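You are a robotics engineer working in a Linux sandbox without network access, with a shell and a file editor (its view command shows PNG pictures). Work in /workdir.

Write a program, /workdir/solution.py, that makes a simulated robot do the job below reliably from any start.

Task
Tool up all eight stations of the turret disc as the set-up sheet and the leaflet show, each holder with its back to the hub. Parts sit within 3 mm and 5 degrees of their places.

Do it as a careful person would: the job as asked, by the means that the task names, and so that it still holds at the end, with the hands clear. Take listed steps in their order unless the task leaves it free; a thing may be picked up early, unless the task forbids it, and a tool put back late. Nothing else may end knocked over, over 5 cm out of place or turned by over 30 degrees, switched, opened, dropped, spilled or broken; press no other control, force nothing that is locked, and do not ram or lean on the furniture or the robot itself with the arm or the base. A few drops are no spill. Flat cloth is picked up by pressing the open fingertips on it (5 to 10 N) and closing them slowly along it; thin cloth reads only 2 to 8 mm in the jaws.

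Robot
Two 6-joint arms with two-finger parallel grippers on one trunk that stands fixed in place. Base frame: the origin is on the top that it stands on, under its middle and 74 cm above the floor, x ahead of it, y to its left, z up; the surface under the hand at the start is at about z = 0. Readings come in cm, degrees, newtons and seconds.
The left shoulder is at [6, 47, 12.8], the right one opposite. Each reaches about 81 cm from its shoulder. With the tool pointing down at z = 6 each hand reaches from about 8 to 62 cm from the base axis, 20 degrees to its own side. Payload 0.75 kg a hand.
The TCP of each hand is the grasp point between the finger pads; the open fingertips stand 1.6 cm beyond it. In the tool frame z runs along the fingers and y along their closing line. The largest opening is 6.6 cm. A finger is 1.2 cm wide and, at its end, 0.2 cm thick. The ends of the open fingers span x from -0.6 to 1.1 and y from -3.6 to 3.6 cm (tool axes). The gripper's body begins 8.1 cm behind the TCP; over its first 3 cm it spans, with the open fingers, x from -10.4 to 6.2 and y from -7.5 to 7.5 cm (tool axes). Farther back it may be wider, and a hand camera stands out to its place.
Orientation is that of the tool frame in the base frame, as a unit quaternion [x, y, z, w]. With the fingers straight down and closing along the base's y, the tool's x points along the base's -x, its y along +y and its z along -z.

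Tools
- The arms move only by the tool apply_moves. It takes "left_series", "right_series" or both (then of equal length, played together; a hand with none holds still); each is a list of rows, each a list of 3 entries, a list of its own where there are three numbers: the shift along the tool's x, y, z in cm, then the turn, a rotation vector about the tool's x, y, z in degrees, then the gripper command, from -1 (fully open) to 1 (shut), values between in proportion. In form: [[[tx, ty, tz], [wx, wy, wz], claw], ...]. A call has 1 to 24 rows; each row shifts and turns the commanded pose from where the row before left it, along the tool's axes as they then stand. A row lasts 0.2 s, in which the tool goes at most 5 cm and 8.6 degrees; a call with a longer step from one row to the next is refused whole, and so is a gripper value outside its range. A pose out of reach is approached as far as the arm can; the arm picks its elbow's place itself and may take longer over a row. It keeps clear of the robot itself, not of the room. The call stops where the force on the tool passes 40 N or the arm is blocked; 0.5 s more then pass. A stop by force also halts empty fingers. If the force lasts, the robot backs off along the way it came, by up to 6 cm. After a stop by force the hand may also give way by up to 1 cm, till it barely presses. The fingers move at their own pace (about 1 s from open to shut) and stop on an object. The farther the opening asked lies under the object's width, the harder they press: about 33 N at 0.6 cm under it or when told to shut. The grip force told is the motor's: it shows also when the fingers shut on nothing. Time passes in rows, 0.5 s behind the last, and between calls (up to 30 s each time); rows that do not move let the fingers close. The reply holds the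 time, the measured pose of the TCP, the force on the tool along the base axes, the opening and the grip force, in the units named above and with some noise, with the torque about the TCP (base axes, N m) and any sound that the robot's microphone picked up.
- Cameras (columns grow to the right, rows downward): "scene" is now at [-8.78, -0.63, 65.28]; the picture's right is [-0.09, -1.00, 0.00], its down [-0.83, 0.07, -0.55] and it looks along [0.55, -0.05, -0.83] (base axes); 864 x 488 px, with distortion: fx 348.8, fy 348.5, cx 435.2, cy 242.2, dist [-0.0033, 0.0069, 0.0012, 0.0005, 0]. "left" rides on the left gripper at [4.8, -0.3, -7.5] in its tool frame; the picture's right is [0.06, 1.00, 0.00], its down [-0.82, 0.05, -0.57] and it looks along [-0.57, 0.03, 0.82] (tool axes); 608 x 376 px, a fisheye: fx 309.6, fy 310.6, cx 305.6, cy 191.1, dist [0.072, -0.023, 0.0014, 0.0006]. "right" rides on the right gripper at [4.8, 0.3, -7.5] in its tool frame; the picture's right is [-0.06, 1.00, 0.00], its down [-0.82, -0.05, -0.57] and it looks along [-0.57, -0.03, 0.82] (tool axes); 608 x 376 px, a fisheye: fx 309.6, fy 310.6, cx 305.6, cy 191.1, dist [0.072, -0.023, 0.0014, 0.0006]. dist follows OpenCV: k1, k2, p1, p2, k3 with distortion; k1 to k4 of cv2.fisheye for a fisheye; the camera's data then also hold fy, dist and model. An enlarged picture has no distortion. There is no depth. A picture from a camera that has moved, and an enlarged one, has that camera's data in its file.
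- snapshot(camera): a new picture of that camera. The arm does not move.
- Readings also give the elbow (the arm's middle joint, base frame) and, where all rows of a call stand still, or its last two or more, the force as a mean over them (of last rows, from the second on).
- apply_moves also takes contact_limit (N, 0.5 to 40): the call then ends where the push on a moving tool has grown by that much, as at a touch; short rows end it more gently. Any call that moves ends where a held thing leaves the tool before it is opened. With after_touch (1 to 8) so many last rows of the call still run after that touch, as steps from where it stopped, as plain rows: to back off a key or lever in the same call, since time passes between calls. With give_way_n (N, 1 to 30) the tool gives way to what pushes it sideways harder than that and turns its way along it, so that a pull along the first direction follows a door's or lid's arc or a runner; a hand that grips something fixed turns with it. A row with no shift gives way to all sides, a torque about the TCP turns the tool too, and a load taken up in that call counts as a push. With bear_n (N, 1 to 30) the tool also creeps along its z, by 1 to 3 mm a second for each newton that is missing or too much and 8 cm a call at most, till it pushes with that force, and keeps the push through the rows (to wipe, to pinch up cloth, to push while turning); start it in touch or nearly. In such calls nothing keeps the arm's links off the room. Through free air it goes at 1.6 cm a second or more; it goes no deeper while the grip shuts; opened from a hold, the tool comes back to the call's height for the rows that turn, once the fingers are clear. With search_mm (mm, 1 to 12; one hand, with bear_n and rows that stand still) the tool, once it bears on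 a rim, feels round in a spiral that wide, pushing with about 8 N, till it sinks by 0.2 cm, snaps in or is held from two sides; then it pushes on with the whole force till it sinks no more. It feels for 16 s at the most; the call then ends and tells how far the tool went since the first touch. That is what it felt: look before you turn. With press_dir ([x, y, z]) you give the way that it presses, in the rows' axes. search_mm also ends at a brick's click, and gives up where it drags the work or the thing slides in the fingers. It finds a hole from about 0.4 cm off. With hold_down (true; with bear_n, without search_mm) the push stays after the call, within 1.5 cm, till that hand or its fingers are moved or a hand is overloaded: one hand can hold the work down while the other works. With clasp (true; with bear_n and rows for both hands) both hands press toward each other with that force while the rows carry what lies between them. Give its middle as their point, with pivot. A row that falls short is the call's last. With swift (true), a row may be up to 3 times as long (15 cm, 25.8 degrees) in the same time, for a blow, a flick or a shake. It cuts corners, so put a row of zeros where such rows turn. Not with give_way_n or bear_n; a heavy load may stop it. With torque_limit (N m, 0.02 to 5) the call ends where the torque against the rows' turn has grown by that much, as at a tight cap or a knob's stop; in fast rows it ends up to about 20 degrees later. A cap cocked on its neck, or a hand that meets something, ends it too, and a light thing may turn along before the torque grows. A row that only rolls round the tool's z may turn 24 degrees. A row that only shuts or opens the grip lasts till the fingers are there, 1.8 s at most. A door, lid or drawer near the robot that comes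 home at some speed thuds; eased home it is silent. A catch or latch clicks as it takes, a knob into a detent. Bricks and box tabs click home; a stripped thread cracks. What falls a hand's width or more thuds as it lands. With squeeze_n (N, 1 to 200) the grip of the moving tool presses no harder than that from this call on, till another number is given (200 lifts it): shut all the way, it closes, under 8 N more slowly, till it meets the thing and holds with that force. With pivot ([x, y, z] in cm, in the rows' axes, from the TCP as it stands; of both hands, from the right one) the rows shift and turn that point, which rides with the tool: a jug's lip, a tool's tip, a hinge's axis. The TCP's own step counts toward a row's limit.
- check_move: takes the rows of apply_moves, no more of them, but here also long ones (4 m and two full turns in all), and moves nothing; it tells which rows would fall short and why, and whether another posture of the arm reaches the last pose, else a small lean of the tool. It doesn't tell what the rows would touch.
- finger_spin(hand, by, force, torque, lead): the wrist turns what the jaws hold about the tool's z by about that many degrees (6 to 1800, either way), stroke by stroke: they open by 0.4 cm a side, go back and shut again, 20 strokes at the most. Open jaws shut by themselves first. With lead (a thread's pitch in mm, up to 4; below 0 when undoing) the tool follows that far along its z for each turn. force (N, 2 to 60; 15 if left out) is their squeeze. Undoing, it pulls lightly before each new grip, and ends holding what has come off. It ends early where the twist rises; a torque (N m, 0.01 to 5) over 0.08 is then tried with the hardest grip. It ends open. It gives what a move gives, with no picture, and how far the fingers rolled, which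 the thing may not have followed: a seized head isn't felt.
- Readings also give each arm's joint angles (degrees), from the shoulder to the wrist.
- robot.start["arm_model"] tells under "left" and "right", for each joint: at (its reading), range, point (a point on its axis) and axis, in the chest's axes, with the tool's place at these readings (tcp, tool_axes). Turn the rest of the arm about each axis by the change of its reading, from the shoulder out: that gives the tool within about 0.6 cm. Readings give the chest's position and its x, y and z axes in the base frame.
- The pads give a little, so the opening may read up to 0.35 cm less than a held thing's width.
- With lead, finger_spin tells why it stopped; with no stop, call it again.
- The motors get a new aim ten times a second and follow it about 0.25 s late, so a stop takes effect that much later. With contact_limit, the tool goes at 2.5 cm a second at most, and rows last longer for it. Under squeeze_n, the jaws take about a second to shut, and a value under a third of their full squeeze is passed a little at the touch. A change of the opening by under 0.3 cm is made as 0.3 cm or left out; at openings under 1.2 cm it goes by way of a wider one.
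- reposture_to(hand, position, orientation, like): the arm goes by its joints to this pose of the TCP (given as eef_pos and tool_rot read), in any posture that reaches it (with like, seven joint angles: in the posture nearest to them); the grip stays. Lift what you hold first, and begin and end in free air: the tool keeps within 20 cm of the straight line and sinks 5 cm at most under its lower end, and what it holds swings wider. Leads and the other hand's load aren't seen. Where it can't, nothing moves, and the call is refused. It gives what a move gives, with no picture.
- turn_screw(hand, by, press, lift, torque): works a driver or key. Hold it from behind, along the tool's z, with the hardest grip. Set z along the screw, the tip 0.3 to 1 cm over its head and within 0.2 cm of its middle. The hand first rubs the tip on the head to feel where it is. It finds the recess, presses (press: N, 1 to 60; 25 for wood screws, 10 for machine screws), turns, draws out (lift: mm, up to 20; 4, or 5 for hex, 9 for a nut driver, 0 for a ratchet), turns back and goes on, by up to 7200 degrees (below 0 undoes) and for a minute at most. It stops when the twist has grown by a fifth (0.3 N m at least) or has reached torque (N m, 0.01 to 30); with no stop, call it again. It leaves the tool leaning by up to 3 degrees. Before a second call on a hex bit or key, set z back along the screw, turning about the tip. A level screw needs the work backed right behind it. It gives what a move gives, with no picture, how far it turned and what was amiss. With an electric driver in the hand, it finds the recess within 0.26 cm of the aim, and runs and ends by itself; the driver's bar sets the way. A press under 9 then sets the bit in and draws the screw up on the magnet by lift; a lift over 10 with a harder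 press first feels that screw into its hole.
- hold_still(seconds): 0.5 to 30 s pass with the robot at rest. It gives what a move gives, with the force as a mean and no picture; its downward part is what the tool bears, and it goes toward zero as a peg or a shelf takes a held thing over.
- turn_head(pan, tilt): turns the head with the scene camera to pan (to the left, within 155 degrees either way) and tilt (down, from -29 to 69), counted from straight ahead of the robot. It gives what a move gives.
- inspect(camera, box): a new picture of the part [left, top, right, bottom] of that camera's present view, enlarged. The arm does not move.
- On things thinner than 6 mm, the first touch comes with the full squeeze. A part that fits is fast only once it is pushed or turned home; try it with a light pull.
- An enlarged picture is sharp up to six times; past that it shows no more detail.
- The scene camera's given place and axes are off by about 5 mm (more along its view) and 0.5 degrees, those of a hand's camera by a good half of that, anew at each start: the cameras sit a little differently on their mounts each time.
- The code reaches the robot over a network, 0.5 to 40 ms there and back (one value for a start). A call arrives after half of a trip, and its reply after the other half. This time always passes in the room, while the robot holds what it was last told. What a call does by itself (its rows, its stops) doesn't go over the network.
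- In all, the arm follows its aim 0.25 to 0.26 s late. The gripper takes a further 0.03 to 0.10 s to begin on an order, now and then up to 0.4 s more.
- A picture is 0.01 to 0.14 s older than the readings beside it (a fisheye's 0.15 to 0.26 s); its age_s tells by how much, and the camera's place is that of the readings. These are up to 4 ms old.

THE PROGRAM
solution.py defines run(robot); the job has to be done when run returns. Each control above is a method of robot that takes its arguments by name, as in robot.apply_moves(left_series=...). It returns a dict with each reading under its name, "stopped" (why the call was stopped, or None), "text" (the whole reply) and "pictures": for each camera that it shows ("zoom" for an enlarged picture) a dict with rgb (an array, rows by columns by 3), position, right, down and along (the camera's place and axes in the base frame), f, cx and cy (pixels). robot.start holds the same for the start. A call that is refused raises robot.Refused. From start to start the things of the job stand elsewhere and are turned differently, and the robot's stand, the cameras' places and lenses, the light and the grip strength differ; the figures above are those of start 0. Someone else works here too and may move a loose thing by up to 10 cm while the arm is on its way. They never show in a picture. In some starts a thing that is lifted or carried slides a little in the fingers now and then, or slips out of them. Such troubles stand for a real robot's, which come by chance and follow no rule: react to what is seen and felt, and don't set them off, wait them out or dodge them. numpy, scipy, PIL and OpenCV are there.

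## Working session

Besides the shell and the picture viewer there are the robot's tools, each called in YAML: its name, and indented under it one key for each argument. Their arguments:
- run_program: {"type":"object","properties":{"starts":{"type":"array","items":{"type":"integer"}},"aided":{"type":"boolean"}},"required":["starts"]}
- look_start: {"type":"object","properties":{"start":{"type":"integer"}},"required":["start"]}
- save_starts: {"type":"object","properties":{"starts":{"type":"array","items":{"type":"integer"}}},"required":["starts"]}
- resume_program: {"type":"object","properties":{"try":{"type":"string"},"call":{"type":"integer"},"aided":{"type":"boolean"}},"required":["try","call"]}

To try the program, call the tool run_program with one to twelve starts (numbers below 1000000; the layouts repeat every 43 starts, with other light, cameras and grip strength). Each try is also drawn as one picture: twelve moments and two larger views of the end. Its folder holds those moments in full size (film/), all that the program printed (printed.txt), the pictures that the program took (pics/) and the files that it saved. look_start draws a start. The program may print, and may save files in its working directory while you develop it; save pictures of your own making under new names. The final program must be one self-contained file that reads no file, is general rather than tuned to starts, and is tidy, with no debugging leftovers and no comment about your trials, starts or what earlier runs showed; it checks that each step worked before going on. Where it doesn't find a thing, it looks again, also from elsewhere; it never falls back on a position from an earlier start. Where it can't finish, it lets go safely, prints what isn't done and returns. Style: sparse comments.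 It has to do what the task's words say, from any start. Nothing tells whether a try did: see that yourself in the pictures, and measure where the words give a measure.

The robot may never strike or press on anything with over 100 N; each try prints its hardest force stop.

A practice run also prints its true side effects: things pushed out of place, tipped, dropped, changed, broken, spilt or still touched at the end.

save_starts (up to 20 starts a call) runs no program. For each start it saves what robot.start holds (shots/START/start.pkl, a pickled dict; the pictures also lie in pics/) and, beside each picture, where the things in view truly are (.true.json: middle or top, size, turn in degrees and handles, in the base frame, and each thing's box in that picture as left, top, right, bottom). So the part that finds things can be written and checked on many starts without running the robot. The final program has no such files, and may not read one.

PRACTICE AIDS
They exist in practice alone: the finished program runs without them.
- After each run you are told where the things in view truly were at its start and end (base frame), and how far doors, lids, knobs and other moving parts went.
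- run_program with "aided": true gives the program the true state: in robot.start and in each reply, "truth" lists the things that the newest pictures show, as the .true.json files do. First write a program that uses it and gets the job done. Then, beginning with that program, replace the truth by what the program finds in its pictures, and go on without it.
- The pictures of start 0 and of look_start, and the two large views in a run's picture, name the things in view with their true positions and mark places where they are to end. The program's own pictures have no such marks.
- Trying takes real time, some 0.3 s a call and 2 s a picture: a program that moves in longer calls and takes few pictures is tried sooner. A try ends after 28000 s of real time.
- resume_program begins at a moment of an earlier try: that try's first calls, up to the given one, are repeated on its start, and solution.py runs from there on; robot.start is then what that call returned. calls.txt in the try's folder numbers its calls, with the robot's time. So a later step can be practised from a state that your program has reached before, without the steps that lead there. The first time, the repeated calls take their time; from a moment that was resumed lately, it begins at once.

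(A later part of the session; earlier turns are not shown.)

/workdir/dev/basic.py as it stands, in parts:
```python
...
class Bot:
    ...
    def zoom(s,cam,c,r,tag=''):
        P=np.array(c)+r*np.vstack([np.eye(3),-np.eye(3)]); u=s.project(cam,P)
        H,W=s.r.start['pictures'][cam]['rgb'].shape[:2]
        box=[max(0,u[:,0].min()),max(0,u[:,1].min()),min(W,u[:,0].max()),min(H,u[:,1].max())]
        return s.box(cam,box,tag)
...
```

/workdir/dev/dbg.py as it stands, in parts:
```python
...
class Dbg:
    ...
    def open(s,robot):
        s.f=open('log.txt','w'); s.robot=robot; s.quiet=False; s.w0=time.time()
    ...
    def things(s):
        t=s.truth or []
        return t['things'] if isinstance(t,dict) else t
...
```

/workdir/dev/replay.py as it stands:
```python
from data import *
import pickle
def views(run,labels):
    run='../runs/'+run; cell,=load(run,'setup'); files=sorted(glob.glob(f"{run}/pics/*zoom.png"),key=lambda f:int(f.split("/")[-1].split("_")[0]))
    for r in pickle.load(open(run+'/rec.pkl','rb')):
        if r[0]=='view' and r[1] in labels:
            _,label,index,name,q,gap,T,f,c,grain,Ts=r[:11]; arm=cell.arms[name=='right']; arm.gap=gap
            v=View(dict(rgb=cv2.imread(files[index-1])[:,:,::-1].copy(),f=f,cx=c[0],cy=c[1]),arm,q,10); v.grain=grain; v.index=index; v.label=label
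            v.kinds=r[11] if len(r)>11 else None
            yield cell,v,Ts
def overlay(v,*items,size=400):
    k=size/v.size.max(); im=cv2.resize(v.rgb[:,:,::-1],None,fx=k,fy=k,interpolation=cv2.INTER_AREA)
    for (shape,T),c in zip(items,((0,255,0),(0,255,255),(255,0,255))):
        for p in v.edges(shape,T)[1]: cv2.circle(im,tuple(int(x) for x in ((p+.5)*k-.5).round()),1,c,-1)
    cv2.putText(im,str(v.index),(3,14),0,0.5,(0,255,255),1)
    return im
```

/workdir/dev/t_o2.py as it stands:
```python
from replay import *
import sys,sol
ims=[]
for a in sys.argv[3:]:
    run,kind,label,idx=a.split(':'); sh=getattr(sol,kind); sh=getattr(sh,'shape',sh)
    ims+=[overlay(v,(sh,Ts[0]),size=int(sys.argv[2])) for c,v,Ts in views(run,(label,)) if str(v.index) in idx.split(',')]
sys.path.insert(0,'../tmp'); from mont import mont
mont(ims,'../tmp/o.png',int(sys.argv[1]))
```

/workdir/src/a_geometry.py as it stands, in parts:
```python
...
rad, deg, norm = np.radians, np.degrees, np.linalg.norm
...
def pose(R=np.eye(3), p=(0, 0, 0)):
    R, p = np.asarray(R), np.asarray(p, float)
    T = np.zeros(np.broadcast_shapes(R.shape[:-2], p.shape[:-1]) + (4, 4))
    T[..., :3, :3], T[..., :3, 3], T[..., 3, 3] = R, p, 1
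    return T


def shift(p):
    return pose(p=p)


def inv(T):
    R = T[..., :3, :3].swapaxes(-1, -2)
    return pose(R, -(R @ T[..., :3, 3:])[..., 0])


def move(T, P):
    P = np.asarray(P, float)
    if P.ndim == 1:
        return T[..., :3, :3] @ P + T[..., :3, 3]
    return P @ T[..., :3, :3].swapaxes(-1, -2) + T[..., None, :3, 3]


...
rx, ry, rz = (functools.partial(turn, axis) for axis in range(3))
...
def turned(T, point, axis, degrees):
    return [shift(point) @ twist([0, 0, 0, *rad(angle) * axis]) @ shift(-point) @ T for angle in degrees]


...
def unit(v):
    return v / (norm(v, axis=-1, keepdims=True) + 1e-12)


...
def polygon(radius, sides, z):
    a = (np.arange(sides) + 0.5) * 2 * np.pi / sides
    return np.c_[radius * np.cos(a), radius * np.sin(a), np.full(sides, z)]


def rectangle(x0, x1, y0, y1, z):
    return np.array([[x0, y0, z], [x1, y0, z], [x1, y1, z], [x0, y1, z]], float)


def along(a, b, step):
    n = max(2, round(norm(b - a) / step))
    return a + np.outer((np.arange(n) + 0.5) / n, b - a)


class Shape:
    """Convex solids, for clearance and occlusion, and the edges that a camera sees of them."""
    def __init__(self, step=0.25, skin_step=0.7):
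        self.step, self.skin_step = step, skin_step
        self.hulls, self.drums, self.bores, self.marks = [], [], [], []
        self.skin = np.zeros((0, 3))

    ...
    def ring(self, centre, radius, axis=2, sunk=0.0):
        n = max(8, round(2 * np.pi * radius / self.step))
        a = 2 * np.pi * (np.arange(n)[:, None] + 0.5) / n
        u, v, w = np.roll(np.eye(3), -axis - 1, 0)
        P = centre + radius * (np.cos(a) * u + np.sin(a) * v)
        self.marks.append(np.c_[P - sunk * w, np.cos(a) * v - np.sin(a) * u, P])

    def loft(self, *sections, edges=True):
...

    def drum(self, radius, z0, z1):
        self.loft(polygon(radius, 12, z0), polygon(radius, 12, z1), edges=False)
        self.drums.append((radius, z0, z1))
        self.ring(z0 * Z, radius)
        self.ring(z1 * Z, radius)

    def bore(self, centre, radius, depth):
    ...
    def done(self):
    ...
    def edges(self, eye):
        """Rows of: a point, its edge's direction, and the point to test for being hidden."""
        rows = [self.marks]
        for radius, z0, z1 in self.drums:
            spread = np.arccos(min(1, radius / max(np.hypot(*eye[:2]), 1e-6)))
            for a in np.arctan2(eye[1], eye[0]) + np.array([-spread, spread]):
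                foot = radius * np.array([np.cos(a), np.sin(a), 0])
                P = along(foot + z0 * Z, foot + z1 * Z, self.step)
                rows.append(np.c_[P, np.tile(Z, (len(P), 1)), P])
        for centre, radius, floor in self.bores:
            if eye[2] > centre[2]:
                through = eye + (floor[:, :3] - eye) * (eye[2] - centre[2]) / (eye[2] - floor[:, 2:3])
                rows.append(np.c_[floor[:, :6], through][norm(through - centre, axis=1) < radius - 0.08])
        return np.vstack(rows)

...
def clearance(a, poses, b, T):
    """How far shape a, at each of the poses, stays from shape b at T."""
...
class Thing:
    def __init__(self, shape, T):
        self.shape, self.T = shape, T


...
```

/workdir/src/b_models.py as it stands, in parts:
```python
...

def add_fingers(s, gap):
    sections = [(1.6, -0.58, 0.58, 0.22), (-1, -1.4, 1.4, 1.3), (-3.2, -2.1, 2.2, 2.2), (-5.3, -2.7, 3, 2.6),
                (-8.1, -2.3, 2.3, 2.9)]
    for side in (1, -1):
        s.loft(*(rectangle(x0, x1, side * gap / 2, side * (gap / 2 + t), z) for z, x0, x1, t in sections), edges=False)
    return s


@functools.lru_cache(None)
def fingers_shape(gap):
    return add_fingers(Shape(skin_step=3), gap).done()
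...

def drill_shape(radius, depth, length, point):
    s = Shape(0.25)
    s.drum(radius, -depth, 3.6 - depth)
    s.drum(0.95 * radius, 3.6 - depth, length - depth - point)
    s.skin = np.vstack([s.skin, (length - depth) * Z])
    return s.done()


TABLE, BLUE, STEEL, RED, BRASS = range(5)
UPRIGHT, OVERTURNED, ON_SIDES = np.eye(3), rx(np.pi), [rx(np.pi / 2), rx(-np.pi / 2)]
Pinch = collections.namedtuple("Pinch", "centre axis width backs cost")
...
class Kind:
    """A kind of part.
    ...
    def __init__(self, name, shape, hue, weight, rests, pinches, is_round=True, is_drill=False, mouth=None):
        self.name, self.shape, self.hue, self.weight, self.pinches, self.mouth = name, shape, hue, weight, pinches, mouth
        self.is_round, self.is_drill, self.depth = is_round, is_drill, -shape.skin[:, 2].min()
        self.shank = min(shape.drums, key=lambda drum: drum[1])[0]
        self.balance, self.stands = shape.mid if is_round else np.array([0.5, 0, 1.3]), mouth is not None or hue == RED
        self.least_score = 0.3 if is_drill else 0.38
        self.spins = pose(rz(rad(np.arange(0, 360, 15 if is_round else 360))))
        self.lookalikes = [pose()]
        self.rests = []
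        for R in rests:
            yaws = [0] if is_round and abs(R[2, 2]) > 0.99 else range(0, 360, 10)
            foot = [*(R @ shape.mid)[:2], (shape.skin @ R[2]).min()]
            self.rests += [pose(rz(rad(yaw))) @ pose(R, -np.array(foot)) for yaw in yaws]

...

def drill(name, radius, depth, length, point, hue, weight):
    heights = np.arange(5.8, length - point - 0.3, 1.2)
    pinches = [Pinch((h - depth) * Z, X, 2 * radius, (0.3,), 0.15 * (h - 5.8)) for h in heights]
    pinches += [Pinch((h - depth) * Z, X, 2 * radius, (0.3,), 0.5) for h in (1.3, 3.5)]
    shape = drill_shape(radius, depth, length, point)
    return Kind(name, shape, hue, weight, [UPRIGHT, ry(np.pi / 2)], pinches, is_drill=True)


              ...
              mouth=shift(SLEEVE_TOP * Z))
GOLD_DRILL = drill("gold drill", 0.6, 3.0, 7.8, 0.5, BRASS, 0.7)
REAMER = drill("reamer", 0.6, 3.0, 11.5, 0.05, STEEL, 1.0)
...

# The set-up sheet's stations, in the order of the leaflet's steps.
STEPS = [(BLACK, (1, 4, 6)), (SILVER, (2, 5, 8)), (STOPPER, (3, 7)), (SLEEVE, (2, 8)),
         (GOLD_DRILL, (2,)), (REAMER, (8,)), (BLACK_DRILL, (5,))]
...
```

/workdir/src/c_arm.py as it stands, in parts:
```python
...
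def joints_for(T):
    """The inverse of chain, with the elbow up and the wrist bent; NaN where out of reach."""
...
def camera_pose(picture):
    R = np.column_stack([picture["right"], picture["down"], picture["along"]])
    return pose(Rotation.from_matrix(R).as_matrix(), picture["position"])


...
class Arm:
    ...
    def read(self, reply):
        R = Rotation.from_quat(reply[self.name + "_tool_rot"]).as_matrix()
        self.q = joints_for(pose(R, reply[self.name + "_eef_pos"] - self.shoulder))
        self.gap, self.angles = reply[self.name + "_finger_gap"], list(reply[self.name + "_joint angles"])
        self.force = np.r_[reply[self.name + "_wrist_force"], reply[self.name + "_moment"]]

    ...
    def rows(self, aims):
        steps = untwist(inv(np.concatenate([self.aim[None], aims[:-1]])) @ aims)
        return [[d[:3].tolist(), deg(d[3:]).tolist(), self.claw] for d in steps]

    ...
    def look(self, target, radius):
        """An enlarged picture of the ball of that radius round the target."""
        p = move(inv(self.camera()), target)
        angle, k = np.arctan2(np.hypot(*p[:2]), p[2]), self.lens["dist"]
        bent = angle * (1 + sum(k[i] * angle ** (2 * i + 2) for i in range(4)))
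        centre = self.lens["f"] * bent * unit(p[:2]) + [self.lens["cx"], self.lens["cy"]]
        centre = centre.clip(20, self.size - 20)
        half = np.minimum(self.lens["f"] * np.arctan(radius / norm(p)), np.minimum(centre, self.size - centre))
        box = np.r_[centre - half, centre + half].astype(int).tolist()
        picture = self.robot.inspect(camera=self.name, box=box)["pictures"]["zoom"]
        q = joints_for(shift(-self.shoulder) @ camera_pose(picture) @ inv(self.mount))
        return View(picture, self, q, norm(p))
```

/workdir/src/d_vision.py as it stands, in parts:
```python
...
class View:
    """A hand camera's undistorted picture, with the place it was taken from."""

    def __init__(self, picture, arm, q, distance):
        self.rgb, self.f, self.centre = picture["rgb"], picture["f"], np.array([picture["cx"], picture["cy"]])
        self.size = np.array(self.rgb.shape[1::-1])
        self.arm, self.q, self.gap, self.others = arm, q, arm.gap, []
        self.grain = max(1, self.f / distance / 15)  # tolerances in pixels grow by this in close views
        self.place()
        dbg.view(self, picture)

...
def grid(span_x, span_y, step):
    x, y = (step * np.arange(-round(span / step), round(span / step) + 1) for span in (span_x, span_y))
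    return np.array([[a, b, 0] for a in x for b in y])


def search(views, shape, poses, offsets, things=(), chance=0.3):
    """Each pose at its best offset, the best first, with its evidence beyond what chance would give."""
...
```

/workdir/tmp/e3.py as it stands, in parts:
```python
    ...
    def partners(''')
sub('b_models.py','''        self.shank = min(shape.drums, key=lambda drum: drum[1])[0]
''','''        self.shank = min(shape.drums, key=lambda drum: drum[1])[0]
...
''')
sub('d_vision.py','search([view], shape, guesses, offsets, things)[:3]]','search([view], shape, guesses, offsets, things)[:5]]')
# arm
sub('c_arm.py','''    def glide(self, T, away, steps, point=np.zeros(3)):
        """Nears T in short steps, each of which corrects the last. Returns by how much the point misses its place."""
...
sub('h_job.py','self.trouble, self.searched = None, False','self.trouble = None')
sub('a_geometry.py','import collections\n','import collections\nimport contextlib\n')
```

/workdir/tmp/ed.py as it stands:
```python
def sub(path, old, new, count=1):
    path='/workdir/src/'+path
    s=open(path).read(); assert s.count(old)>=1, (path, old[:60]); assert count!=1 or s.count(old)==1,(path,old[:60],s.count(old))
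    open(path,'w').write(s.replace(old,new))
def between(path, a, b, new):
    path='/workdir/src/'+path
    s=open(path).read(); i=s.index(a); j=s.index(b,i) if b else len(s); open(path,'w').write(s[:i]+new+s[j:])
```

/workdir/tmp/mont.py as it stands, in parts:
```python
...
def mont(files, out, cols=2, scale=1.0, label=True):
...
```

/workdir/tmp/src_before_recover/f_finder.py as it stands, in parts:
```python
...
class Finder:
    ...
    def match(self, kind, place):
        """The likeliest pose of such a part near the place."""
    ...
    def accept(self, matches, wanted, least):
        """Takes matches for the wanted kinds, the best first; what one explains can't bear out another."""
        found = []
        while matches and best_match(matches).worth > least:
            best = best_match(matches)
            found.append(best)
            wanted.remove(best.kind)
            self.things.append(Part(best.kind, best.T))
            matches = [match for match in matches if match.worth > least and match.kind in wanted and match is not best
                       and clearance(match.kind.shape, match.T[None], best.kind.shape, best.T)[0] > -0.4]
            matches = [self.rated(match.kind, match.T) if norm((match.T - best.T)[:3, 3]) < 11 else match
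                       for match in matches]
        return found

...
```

```bash
cd /workdir; grep -n "PLAN\|see held\|in hole\|push\|  seat\|see loose\|TROUBLE\|grip" runs/028_start30/log.txt | awk '/PLAN gold/{f=1} f' | sed 's/  */ /g' | cut -c1-175; echo; grep -n "PLAN\|see held\|in hole\|push\|  seat\|see loose\|TROUBLE\|grip" runs/028_start6/log.txt | awk '/PLAN gold/{f=1} f' | sed 's/  */ /g' | cut -c1-175 | head -50
```

```text
631:[ 942 c740 p121] PLAN gold drill 2 at [ 25.3 -29.1 4.3], leaning 0, turned 0 cost 0.5 right w1.2 lean15 c0.2
632:[ 948 c744 p122] see loose 0.5 65 6.5 d[ 0.21 -0.3 -0.05][-0.1 0.2 -0. ] true gold [25.5, -29.0, 4.3] y-90.0 t0
638:[ 956 c751 p122] grip 1.2 1.12 [-0.03 0.03 0.05] [ 0.06 0.21 -0.27] d[-0.11 0.07 -0.08][-0.2 0. 0.2] [0. 0. 0.5 0.03 0. 0. ]
644:[ 963 c758 p123] see held 0.55 58 d[-0.23 -0.11 0.56][ 1. 11.7 0.2] 11.9 true gold [25.4, -29.0, 8.9] y-90.0 t1
645:[ 963 c758 p123] PLAN gold drill 2 at [ 25.2 -28.9 8.3], leaning 12, turned 30 cost 0.5 right
646:[ 966 c761 p124] see held 0.57 41 d[-0.83 0.01 -0.63][-0. 5.2 -0.1] 5.4 true gold [24.6, -2.6, 17.7] y-150.0 t11
658:[ 976 c769 p124] push (0, 0) 2.67
662:[ 980 c774 p125] see held 0.58 39 d[-0.02 0.02 -0.01][-0.2 0.1 -0. ] 0.4 true gold [24.5, -3.2, 16.6] y-152.0 t17
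674:[ 989 c782 p125] push (0, 0) 2.61
676:[ 991 c785 p126] see held 0.59 40 d[ 0.01 0.02 -0.01][-0.1 2. -0.2] 2.1 true gold [24.4, -3.1, 16.7] y-152.0 t14
688:[1000 c793 p126] push (0.17, 0) 2.6
692:[1005 c798 p127] see held 0.59 40 d[ 0.01 -0.01 -0.05][ 0.1 1.7 -0. ] 1.7 true gold [24.4, -3.2, 16.7] y-153.0 t17
703:[1012 c805 p127] push (-0.17, 0) 3.17
706:[1016 c809 p128] see held 0.53 40 d[-0.05 -0. 0.03][ 0.1 -1.2 -0.1] 1.3 true gold [24.6, -2.9, 16.7] y-154.0 t20
723:[1030 c822 p128] push (0, 0.17) 2.95
725:[1032 c825 p129] see held 0.51 38 d[-0.45 0.05 1.13][-0.5 8.3 -0.1] 8.2 true gold [24.3, -2.9, 16.8] y-155.0 t21
743:[1052 c839 p129] push (0, -0.17) -0.51
744:[1052 c840 p130] see held 0.32 42 d[ 1.12 -0.07 -0.47][ 0.8 32.7 -0.2] 35.7 true gold [24.3, -4.3, 13.0] y163.0 t81
748:[1052 c840 p130] in hole 2.36 35.7
755:[1060 c848 p131] see held 0.29 47 d[-0. -0.05 0.02][ 0.6 0.2 -0.5] 32.9 true gold [24.2, -4.0, 18.2] y159.0 t84
756:[1060 c848 p131] PLAN gold drill 2 at [24.5 -3.1 16.7], leaning 33, turned -30 cost 3.7 right
757:[1064 c851 p132] see held 0.49 58 d[ 0.38 0.04 -0.47][-0.5 30.8 -0.5] 30.7 true gold [25.0, -4.3, 17.7] y148.0 t117
758:[1064 c851 p132] PLAN gold drill 2 at [24.6 -2.6 16.8], leaning 31, turned 2 cost 3.8 right > left w1.2 lean43 c0.6
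759:[1069 c856 p133] see held 0.51 21 d[-1.18 0. -2.4 ][-0.1 27.3 -0.2] 82.0 true gold [16.7, -3.4, 20.4] y171.0 t93
760:[1069 c856 p133] PLAN gold drill 2 at [16.5 -3.5 20.8], leaning 82, turned -5 cost 4.0 right > left w1.2 lean42 c0.6
761:[1074 c861 p134] see held 0.5 22 d[-0.04 -0.02 -0.09][ 0.3 -1.6 0.4] 43.6 true gold [15.1, -3.6, 21.0] y-172.0 t134
768:[1090 c873 p135] grip 1.2 1.06 [ 0.02 -0.05 0.11] [-0.15 0.26 -0.16] d[-0.03 -0.08 -0.14][-0.3 0.3 0.3] [-0.7 1.9 1.6 -0.09 -0.19 0.08]
769:[1104 c883 p136] see held 0.55 75 d[ 0. -0.09 1.31][ 0.7 -8. -0.2] 43.5 true gold [15.1, -3.7, 21.3] y-173.0 t133
770:[1104 c883 p136] PLAN gold drill 2 at [15. -4.3 21. ], leaning 44, turned 60 cost 1.1 left
771:[1110 c887 p137] see held 0.58 75 d[ 0.03 -0. -0.07][-0.2 1. -0. ] 1.1 true gold [25.0, -1.7, 17.6] y-41.0 t170
791:[1128 c903 p137] push (0, 0) -0.23
792:[1128 c904 p138] see held 0.59 45 d[ 0.05 -0.01 0. ][ 0.1 0.8 -0. ] 1.0 true gold [25.3, -2.2, 13.0] y-41.0 t174
796:[1128 c904 p138] in hole 0.31 1.1
800:[1134 c910 p139] seat 0.4 61 d[-0.01 0.01 -0.03][-0. -0.1 0. ] true gold [25.2, -1.8, 11.5] y-43.0 t180
802:[1134 c910 p139] PLAN reamer 8 at [ 32.3 -29.1 6.2], leaning 0, turned -0 cost 1.3 right w1.2 lean30 c0.5
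803:[1150 c917 p140] see loose 0.67 99 17.9 d[0.55 0.02 0.02][-0.3 -0.3 -0. ] true long [32.5, -29.0, 6.2] y-90.0 t0
809:[1157 c924 p140] grip 1.2 1.1 [-0.03 0.02 0.08] [-0.1 0.05 0.02] d[-0.08 0.03 -0.01][ 0. -0.2 0.1] [ 7.2 3. -0.1 -0.06 0.18 0.03]
815:[1164 c931 p141] see held 0.66 55 d[-0.67 -0.08 0.36][ 0.7 3.1 -0. ] 4.2 true long [32.6, -29.1, 10.7] y-90.0 t0
816:[1164 c931 p141] PLAN reamer 8 at [ 31.9 -29.2 10.8], leaning 4, turned 90 cost 0.7 right
817:[1169 c934 p142] see held 0.6 52 d[ 0.04 0.01 -0.06][-0.3 -0.3 0.2] 0.7 true long [24.9, 10.9, 18.9] y-180.0 t4
834:[1184 c947 p142] push (0, 0) -0.4
835:[1184 c948 p143] see held 0.65 23 d[ 0.15 -0. -0.05][ 0.1 1. -0. ] 1.8 true long [25.0, 11.4, 14.0] y-180.0 t4
839:[1184 c948 p143] in hole 0.52 1.6
843:[1190 c954 p144] seat 0.48 99 d[-0.02 -0.01 -0.08][0.1 0.2 0. ] true long [25.1, 11.8, 13.4] y-178.0 t0
845:[1190 c954 p144] PLAN black drill 5 at [ 32.3 -35. 5.7], leaning 0, turned -0 cost 1.3 right w2.0 lean30 c0.5
846:[1198 c958 p145] see loose 0.59 107 25.1 d[-0.08 0.36 -0.04][ 1.7 0.6 -0. ] true thick [32.5, -35.0, 5.7] y-90.0 t0
852:[1205 c965 p145] grip 2.0 1.82 [-0.02 0.01 -0.02] [ 0.05 0.07 -0.05] d[-0.01 0.07 -0.06][0. 0.2 0. ] [-0.5 -0.2 2.6 -0.14 -0.08 0.01]
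857:[1211 c971 p146] see held 0.74 81 d[-0.03 -0.08 -0.08][ 0.8 8. -0.3] 6.4 true thick [32.6, -34.9, 10.3] y-90.0 t0
858:[1211 c971 p146] PLAN black drill 5 at [ 32.2 -34.3 10.2], leaning 6, turned 15 cost 1.2 right
859:[1216 c974 p147] see held 0.66 75 d[ 0.04 0. -0.08][ 0. -0.3 -0.1] 0.9 true thick [40.7, 4.2, 18.3] y-164.0 t7
881:[1239 c993 p147] push (0, 0) 0.07
882:[1239 c994 p148] see held 0.72 47 d[-0.13 -0. 0.08][-0. -1.3 0. ] 1.7 true thick [41.4, 4.7, 13.3] y-162.0 t4
885:[1239 c994 p148] in hole 0.3 1.8
888:[1245 c1000 p149] seat 0.53 112 d[0. 0.01 0.02][-0.2 0. 0. ] true thick [41.7, 5.0, 12.9] y-165.0 t0

620:[1015 c756 p109] PLAN gold drill 2 at [ 30.2 -44.7 4.3], leaning 0, turned 0 cost 0.5 right w1.2 lean15 c0.2
621:[1025 c761 p110] see loose 0.47 65 6.1 d[-0.24 0.15 0.04][ 0.2 0.7 -8. ] true gold [30.5, -44.0, 4.3] y-90.0 t0
627:[1033 c768 p110] grip 1.2 1.11 [ 0.01 -0. 0.01] [-0.07 -0.12 -0.08] d[-0.02 -0.09 -0.12][-0.2 0.2 0.1] [-0.8 0.3 1.1 0. -0.12 0.05]
633:[1040 c775 p111] see held 0.49 60 d[ 0.01 -0.06 -0.03][ 0.1 -0.8 0. ] 0.5 true gold [30.3, -44.1, 8.9] y-90.0 t1
634:[1040 c775 p111] PLAN gold drill 2 at [ 30. -44.6 8.8], leaning 1, turned -143 cost 0.2 right
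635:[1043 c778 p112] see held 0.51 63 d[ 0.01 -0.01 -0.01][-0.3 -0.1 0.1] 0.3 true gold [29.9, -17.2, 17.0] y-97.0 t2
649:[1054 c788 p112] push (0, 0) -0.16
650:[1054 c789 p113] see held 0.55 35 d[ 0.34 -0.04 -0.05][ 0.4 3.7 -0.1] 4.2 true gold [30.1, -16.9, 12.4] y-97.0 t1
654:[1054 c789 p113] in hole 0.38 3.9
658:[1060 c795 p114] seat 0.45 66 d[-0. -0.01 0.07][ 0.1 -0.1 0. ] true gold [30.1, -16.9, 11.5] y-94.0 t0
660:[1060 c795 p114] PLAN reamer 8 at [ 37.2 -44.7 6.2], leaning 0, turned -0 cost 0.5 right w1.2 lean15 c0.2
661:[1066 c799 p115] see loose 0.61 97 12.1 d[-0.01 0.27 -0. ][-0.2 1. 0. ] true long [37.5, -44.0, 6.2] y-90.0 t0
667:[1073 c806 p115] grip 1.2 1.11 [ 0.01 0.04 -0.05] [ 0.04 -0.14 -0.36] d[ 0.04 -0.09 -0.06][0. 0.3 0.3] [ 2.5 1.1 7. -0.06 0.18 0.03]
672:[1080 c812 p116] see held 0.47 57 d[-0.11 -0.12 -0.01][ 1. -1.3 -0.2] 2.5 true long [37.5, -44.0, 10.8] y-90.0 t1
673:[1080 c812 p116] PLAN reamer 8 at [ 37.3 -44.5 10.7], leaning 2, turned 165 cost 0.2 right
674:[1084 c815 p117] see held 0.67 53 d[-0.01 0. 0.1 ][-0.1 -0.3 0. ] 0.4 true long [29.7, -3.6, 18.8] y-15.0 t2
688:[1095 c825 p117] push (0, 0) -0.46
689:[1095 c826 p118] see held 0.45 60 d[ 0.99 -0.03 -0.9 ][ 0.5 31.7 -0.2] 31.9 true long [30.2, -3.3, 14.1] y-16.0 t2
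693:[1095 c826 p118] in hole 1.2 31.8
701:[1104 c835 p119] see held 0.63 36 d[-1.68 0.03 0.62][ -0.6 -12. 0.4] 19.8 true long [30.0, -3.7, 19.3] y-16.0 t2
702:[1104 c835 p119] PLAN reamer 8 at [31.8 -5.1 19.8], leaning 20, turned -120 cost 0.8 right
703:[1112 c839 p120] see held 0.58 36 d[ 0.01 -0.01 0.02][ 0.1 -0.2 0. ] 0.2 true long [30.8, -4.3, 18.2] y165.0 t17
720:[1134 c852 p120] push (0, 0) -0.46
721:[1134 c853 p121] see held 0.36 45 d[ 0.21 -0.06 -1.5 ][ 0.7 27.4 -0.1] 27.4 true long [31.6, -4.0, 13.1] y-167.0 t79
725:[1134 c853 p121] in hole 1.06 27.6
732:[1143 c861 p122] see held 0.46 33 d[ 0.04 -0. 0.04][-0.1 -0. 0.3] 27.4 true long [31.5, -4.4, 18.2] y-166.0 t79
733:[1143 c861 p122] PLAN reamer 8 at [30.4 -4.1 20.1], leaning 27, turned 59 cost 5.2 right > left w1.2 lean81 c0.2
734:[1149 c866 p123] see held 0.44 36 d[ 0.94 -0.01 -1.15][ -0.1 -12.7 0.1] 59.5 true long [12.9, -7.2, 13.4] y58.0 t52
735:[1149 c866 p123] PLAN reamer 8 at [15. -6.6 15.1], leaning 60, turned -15 cost 7.0 right > left w1.2 lean94 c0.1
736:[1154 c871 p124] see held 0.52 41 d[-0.02 -0.01 0.03][-0.3 1. 0.2] 20.9 true long [18.4, -6.3, 11.9] y138.0 t75
743:[1169 c883 p125] grip 1.2 0.0 [-0.16 -0.04 -0.03] [ 0.05 0.02 -0.03] d[ 0.11 -0.04 -0.24][0.3 0.1 0.2] [-1.8 4.2 -0.2 -0.24 -0.01 -0.08]
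744:[1175 c888 p125] TROUBLE the left hand missed the reamer
745:[1177 c892 p126] see held 0.6 46 d[ 0.11 -0. -0.34][-0.3 28.9 0.4] 49.1 true long [18.5, -6.2, 12.1] y138.0 t75
747:[1180 c893 p126] PLAN reamer 8 at [19. -5.6 14.2], leaning 49, turned 1 cost 4.3 right > left w1.2 lean96 c0.2
750:[1196 c901 p127] see held 0.36 58 d[ 0. 0. -0.][-0. 0.1 0. ] 83.9 true long [12.9, -7.2, 13.5] y58.0 t52
757:[1212 c913 p128] grip 1.2 0.0 [ 0.08 -0.06 0. ] [0.3 0.14 0.14] d[-0. -0.07 0.05][-0.2 0.2 0. ] [-1.7 4.2 1.9 -0.15 0.05 -0.04]
758:[1218 c918 p128] TROUBLE the left hand missed the reamer
759:[1223 c923 p129] see held 0.4 55 d[-0. 0. -0.][-0. 0.1 0.1] 83.7 true long [12.9, -7.1, 13.6] y58.0 t52
761:[1223 c923 p129] PLAN reamer 8 at [14.6 -5.9 14.5], leaning 84, turned -16 cost 4.3 right > left w1.2 lean79 c0.2
762:[1234 c931 p130] see held 0.38 66 d[ 0. -0. 0.02][-0.1 0.1 0.4] 66.6 true long [12.5, -5.2, 14.2] y33.0 t65
769:[1248 c942 p131] grip 1.2 0.0 [-0.02 -0.01 0.01] [-0.24 -0.03 0.23] d[ 0.03 -0.1 -0.01][-0.1 -0.1 0.1] [-4. 4.6 2.2 0.11 -0.18 0.16]
770:[1253 c947 p131] TROUBLE the left hand missed the reamer
771:[1258 c952 p132] see held 0.53 51 d[0. 0.02 0.01][ 0.1 -0.7 -0.3] 65.7 true long [12.5, -5.2, 14.3] y33.0 t65
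773:[1258 c952 p132] PLAN reamer 8 at [14.6 -4.8 15.7], leaning 66, turned -30 cost 4.5 right > left w1.2 lean78 c0.3
774:[1268 c959 p133] see held 0.45 55 d[0.01 0. 0.01][-0. -0.1 0. ] 63.0 true long [18.0, 0.1, 12.7] y80.0 t61
781:[1282 c970 p134] grip 1.2 0.0 [0. 0.03 0.04] [-0.09 -0.04 0.18] d[ 0.05 -0.08 0.03][-0.2 -0.2 0.2] [-3.1 4.9 1. -0.05 0.04 -0.03]
782:[1288 c975 p134] TROUBLE the left hand missed the reamer
783:[1292 c980 p135] see held 0.5 71 d[ 0.28 -0.02 -0.54][-0.1 32.9 0. ] 95.7 true long [18.0, 0.1, 12.8] y80.0 t61
785:[1292 c980 p135] PLAN reamer 8 at [19.4 0.9 13.4], leaning 96, turned -22 cost 4.1 right > left w1.2 lean81 c0.2
786:[1303 c987 p136] see held 0.37 75 d[ 0.01 -0. 0.01][-0.1 0.4 -0.1] 95.1 true long [12.5, -5.2, 14.1] y33.0 t65
```

```bash
cd /workdir/dev; export OPENBLAS_NUM_THREADS=1; python3 t_o2.py 3 480 028_start30:GOLD_DRILL:held:123,124 028_start6:REAMER:held:117,118 028_start17:BLACK_DRILL:held:118,119
```

```text
(no output)
```

View /workdir/tmp/o.png

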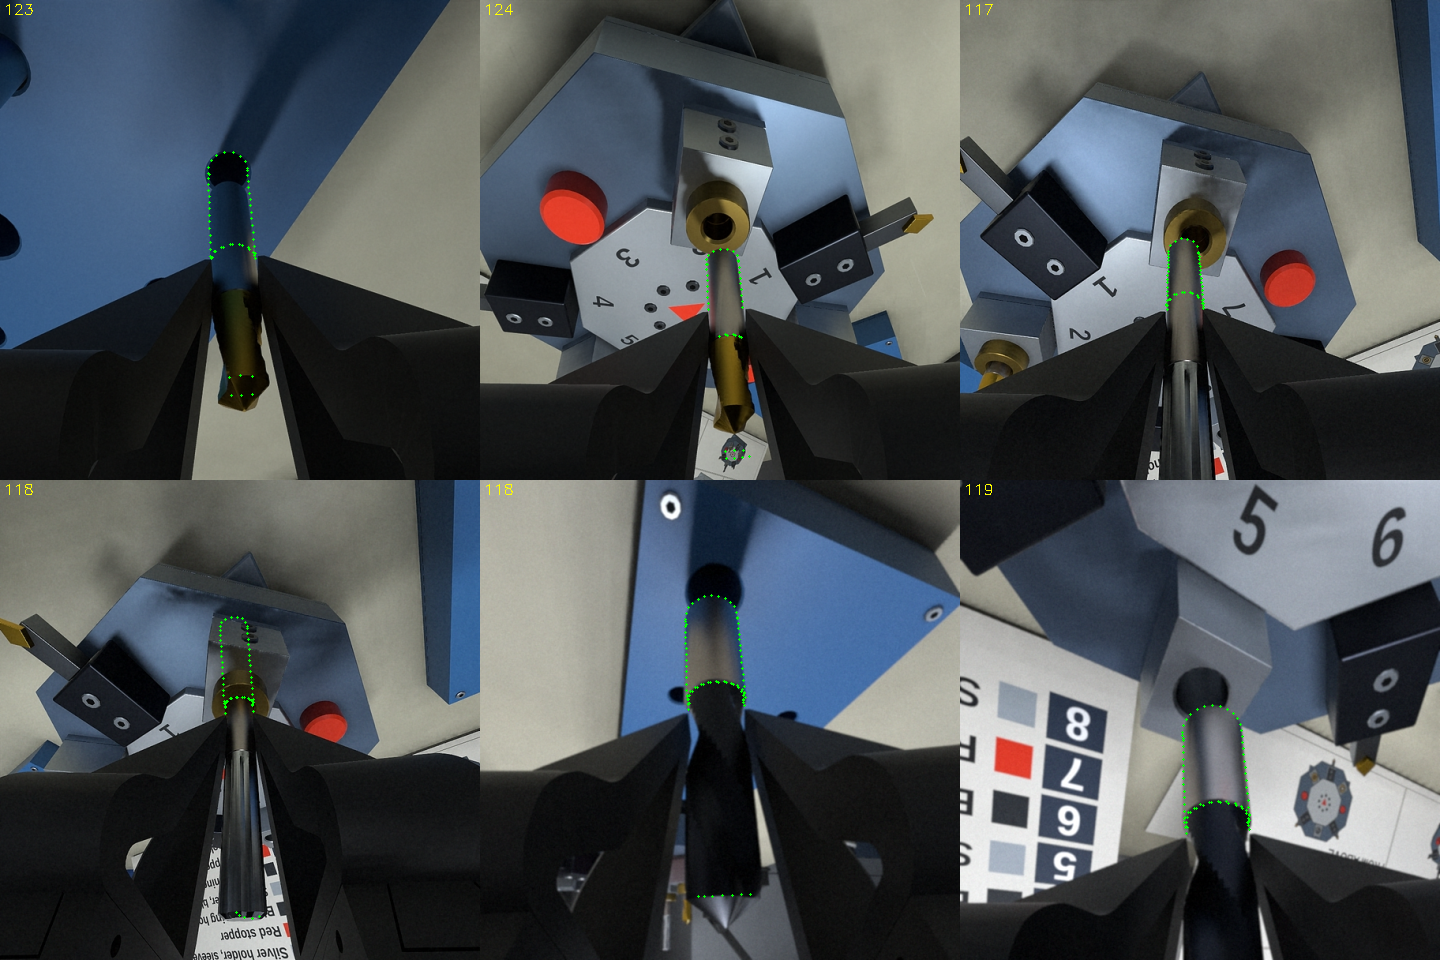

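```bash
cd /workdir/tmp; rm -rf src_028; cp -r ../src src_028; cat > e4.py <<'EOF'
from ed import *
# cones
sub('a_geometry.py','''    def drum(self, radius, z0, z1):
        self.loft(polygon(radius, 12, z0), polygon(radius, 12, z1), edges=False)
        self.drums.append((radius, z0, z1))
        self.ring(z0 * Z, radius)
        self.ring(z1 * Z, radius)
''','''    def cone(self, r0, r1, z0, z1):
        self.loft(polygon(r0, 12, z0), polygon(r1, 12, z1), edges=False)
        self.cones.append((r0, r1, z0, z1))

    def drum(self, radius, z0, z1):
        self.cone(radius, radius, z0, z1)
        self.ring(z0 * Z, radius)
        self.ring(z1 * Z, radius)
''')
sub('a_geometry.py','self.hulls, self.drums, self.bores','self.hulls, self.cones, self.bores')
between('a_geometry.py','        for radius, z0, z1 in self.drums:','        for centre, radius, floor in self.bores:','''        for r0, r1, z0, z1 in self.cones:
            share = (r0 + (r1 - r0) * (eye[2] - z0) / (z1 - z0)) / max(np.hypot(*eye[:2]), 1e-6)
            for side in (-1, 1) * int(abs(share) < 1):
                out = rz(np.arctan2(eye[1], eye[0]) + side * np.arccos(share))[:, 0]
                P = along(r0 * out + z0 * Z, r1 * out + z1 * Z, self.step)
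                rows.append(np.c_[P, np.tile(unit(P[1] - P[0]), (len(P), 1)), P])
''')
sub('b_models.py','self.shank = min(shape.drums, key=lambda drum: drum[1])[0]','self.shank = min(shape.cones, key=lambda cone: cone[2])[0]')
between('b_models.py','def add_fingers','@functools.lru_cache(None)\ndef _gripper','''def add_fingers(s, gap, recess=0.0):
    sections = [(1.6, -0.58, 0.58, 0.22), (-1, -1.4, 1.4, 1.3), (-3.2, -2.1, 2.2, 2.2), (-5.3, -2.7, 3, 2.6),
                (-8.1, -2.3, 2.3, 2.9)]
    for side in (1, -1):
        s.loft(*(rectangle(x0, x1, side * (gap / 2 + recess * max(0, -z - 1)), side * (gap / 2 + t), z)
                 for z, x0, x1, t in sections), edges=False)
    return s


@functools.lru_cache(None)
def fingers_shape(gap):
    """The fingers as they hide things: behind the pads their inner faces draw back."""
    return add_fingers(Shape(skin_step=3), gap, 0.2).done()


''')
between('b_models.py','def drill_shape','TABLE, BLUE','''def drill_shape(radius, depth, shank, flutes, length):
    """shank, flutes and length tell how far from the tail each of them ends."""
    s = Shape(0.12)
    s.cone(radius, radius, -depth, shank - depth)
    s.cone(0.95 * radius, 0.95 * radius, shank - depth, flutes - depth)
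    s.cone(0.95 * radius, 0.02, flutes - depth, length - depth)
    for height, share in ((0.05, 0.98), (shank, 1), (flutes, 0.95)):
        s.ring((height - depth) * Z, share * radius)
    s.step = 0.3
    return s.done()


''')
between('b_models.py','def drill(name','SHANK = ','''def drill(name, radius, depth, shank, flutes, length, hue, weight):
    heights = np.arange(depth + 1.9 if radius < 1 else 5.8, flutes - 0.3, 1.1)
    pinches = [Pinch((h - depth) * Z, X, 2 * radius, (0.3,), 0.15 * (h - 6)) for h in heights]
    pinches += [Pinch((h - depth) * Z, X, 2 * radius, (0.3,), 0.5) for h in (1.3, 3.5)]
    shape = drill_shape(radius, depth, shank, flutes, length)
    return Kind(name, shape, hue, weight, [UPRIGHT, ry(np.pi / 2)], pinches, is_drill=True)


''')
between('b_models.py','GOLD_DRILL = ','\n# The set-up sheet','''GOLD_DRILL = drill("gold drill", 0.6, 4.2, 4.85, 7.35, 7.8, BRASS, 0.7)
REAMER = drill("reamer", 0.6, 4.2, 6.55, 11.42, 11.5, STEEL, 1.0)
BLACK_DRILL = drill("black drill", 1.0, 3.0, 4.0, 9.85, 10.5, STEEL, 2.4)
''')
sub('c_arm.py','''        picture = self.robot.inspect(camera=self.name, box=box)["pictures"]["zoom"]
        q = joints_for(shift(-self.shoulder) @ camera_pose(picture) @ inv(self.mount))
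        return View(picture, self, q, norm(p))
''','''        return View(self.robot.inspect(camera=self.name, box=box)["pictures"]["zoom"], self, norm(p))
''')
sub('d_vision.py','def __init__(self, picture, arm, q, distance):','def __init__(self, picture, arm, distance):')
sub('d_vision.py','self.arm, self.q, self.gap, self.others = arm, q, arm.gap, []','self.arm, self.q, self.gap, self.others = arm, arm.q, arm.gap, []')
sub('f_finder.py','''            matches = [match for match in matches if match.worth > least and match.kind in wanted and match is not best
                       and clearance(match.kind.shape, match.T[None], best.kind.shape, best.T)[0] > -0.4]
''','''            matches = [match for match in matches if match.worth > least and match.kind in wanted
                       and norm(move(match.T, match.kind.shape.mid) - self.things[-1].centre) > 1.5
                       and clearance(match.kind.shape, match.T[None], best.kind.shape, best.T)[0] > -0.4]
''')
EOF
python3 e4.py; cd ..; python3 build.py lib; cd dev; sed -i 's/arm.gap=gap$/arm.gap=gap; arm.q=q/; s/cx=c\[0\],cy=c\[1\]),arm,q,10)/cx=c[0],cy=c[1]),arm,10)/' replay.py; cat data.py; python3 - <<'EOF'
import json,glob
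f=sorted(glob.glob('/workdir/runs/028_start17/pics/*zoom.json'))[50]; print(open(f).read()[:600])
import cv2; print(cv2.imread(f.replace('json','png')).shape)
EOF
grep -l "gold drill" ../runs/*/log.txt | xargs grep -c "PLAN \(gold\|reamer\|black drill\)"
```

```text
import sys,glob; sys.path.insert(0,'../tmp')
from dbg import load,dbg
from tr import truth
from mont import mont
import cv2, numpy as np, sol
from sol import *
RUNS=[r for r in sorted(glob.glob('../runs/01[34]_start*')) if glob.glob(r+'/setup.pkl')]
def num(r): return int(r.split('start')[1])
def stands(cell,views,sv):
    disc=cell.fixed['disc'].T
    for side,name in ((1,'leaflet'),(-1,'sheet')):
        poses=[flat(disc[0,3]+28,disc[1,3]+26*side,rad(a)) for a in range(-10,11,2)]
        use=[v for v in sv+views if v.arm.side==side]
        f=search(use,STAND,poses,grid(8,12,0.4),cell.scene(),0.15)
        cell.fixed[name]=Thing(STAND,Fit(use,STAND,f[0][1],[1,1,.1,.005,.005,.05],cell.scene(),reaches=(8,5,3)).T)
{"position": [13.58, -10.82, 14.33], "right": [-0.5101, -0.129, 0.8504], "down": [0.8487, 0.0857, 0.5219], "along": [-0.1402, 0.9879, 0.0658], "f": 490.4, "cx": 291.7, "cy": 329.5, "age_s": 0.169}
(608, 608, 3)
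../runs/019_start0/log.txt:0
../runs/019_start30/log.txt:0
../runs/019_start5/log.txt:0
../runs/023_start0/log.txt:0
../runs/023_start30/log.txt:0
../runs/027_start30/log.txt:6
../runs/027_start5/log.txt:0
../runs/028_start17/log.txt:6
../runs/028_start3/log.txt:0
../runs/028_start30/log.txt:10
../runs/028_start5/log.txt:0
../runs/028_start6/log.txt:16
../runs/028_start9/log.txt:0
```

```bash
cd /workdir/dev; cat > t_dr5.py <<'EOF'
from replay import *
import re,sys,time
KIND={'gold':(GOLD_DRILL,1.2),'long':(REAMER,1.2),'thick':(BLACK_DRILL,0.4)}
def cases(runs=('027_start30','028_start17','028_start30','028_start6')):
  for run in runs:
    log=open(f'../runs/{run}/log.txt').read().split('\n'); held={}; first=False
    for l in log:
        if '  grip ' in l and not re.search(r'grip \S+ 0\.0',l): first=True
        m=re.search(r' p(\d+)\]\s+see held.*? d\[(.*?)\]\[(.*?)\].* true (gold|long|thick) \[(.*?)\] y(\S+) t(\d+)',l)
        if m: held[int(m[1])]=(np.array(m[2].split(),float),rad(np.array(m[3].split(),float)),m[4],np.array(m[5].split(','),float),int(m[7]),first)
        if 'see held' in l: first=False
    seats={}
    for c,v,Ts in views(run,('held','host')):
        if v.label=='host': seats.setdefault(v.index,[]).append(Ts[0])
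    for c,v,Ts in views(run,('held',)):
        if v.index not in held: continue
        dp,w,name,centre,tilt,first=held[v.index]; kind,dz=KIND[name]; tool=v.arm.tool(v.q)
        if first:
            B=inv(tool)@Ts[0]; A=pose(Rotation.from_rotvec(-w).as_matrix()@B[:3,:3],B[:3,3]-dp)@shift(dz*Z)
        things=list(c.fixed.values())+[Thing(k.shape,T) for k,T in zip((SILVER,SLEEVE),seats.get(v.index,[]))]
        yield run,c,v,kind,tool,tool@A,things,centre,tilt
if __name__=='__main__':
  ims=[]
  for run,c,v,kind,tool,T,things,centre,tilt in cases():
    spread=[0.3, 0.1, 0.3, 0.04, 0.12, 0.04]
    f0=Fit([v],kind.shape,T,np.divide(spread,5),things,tool,(7,5,3))
    out=f"{run[4:]} {v.index} {kind.name[:6]} t{tilt} prior t{deg(np.arccos(T[2,2])):.0f} | {f0.score:.2f} {f0.count} w{f0.worth:.1f} t{deg(np.arccos(f0.T[2,2])):.1f} {(move(f0.T,kind.shape.mid)-centre).round(1)}"
    t0=time.time()
    guesses=turned(T,tool[:3,3],tool[:3,1],range(-120,121,4))
    fits=[Fit([v],kind.shape,S,spread,things,tool) for _,S in [(0,T)]+search([v],kind.shape,guesses,grid(1.5,1.5,0.15)@tool[:3,[0,2,1]].T,things)[:6]]
    f=max(fits,key=lambda f:f.worth)
    print(out,f"| {f.score:.2f} {f.count} w{f.worth:.1f} t{deg(np.arccos(f.T[2,2])):.1f} {(move(f.T,kind.shape.mid)-centre).round(1)}")
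    if f'{run[4:]}:{v.index}' in sys.argv: ims.append(overlay(v,(kind.shape,f0.T),(kind.shape,f.T),size=480))
  if ims: mont(ims,'../tmp/o.png',3)
EOF
OPENBLAS_NUM_THREADS=1 python3 t_dr5.py start30:123 start30:124 start6:117 start6:118 start17:118 start17:119
```

```text
start30 87 black  t1 prior t1 | 0.52 50 w4.8 t0.5 [-0.2 -0.  -0.1] | 0.55 62 w6.5 t11.2 [-0.9  0.4  0.2]
start30 88 black  t16 prior t16 | 0.40 50 w3.0 t16.1 [-0.1 -0.1  0. ] | 0.50 61 w5.5 t3.9 [-0.1 -1.1  0. ]
start17 118 black  t0 prior t0 | 0.57 128 w14.1 t2.3 [-0.  -0.1 -0.1] | 0.64 129 w17.1 t1.6 [ 0.  -0.1 -0. ]
start17 119 black  t7 prior t7 | 0.34 84 w3.5 t7.5 [ 0.6 -0.2  0. ] | 0.58 87 w10.0 t6.7 [ 0.6 -0.3 -0.2]
start17 120 black  t4 prior t5 | 0.42 87 w5.9 t5.4 [ 0.6 -0.3 -0.1] | 0.61 86 w10.7 t1.6 [ 0.5 -0.3 -0. ]
start30 146 black  t0 prior t2 | 0.46 127 w9.8 t1.0 [-0.3  0.2 -0.2] | 0.70 130 w19.4 t0.5 [-0.2 -0.   0. ]
start30 147 black  t7 prior t9 | 0.46 84 w6.5 t8.2 [-0.2  0.2 -0.2] | 0.73 86 w13.6 t5.6 [-0.2  0.1 -0.1]
start30 148 black  t4 prior t8 | 0.51 84 w7.9 t8.2 [-0.2  0.2 -0.2] | 0.75 87 w14.2 t2.6 [-0.3  0.  -0. ]
```

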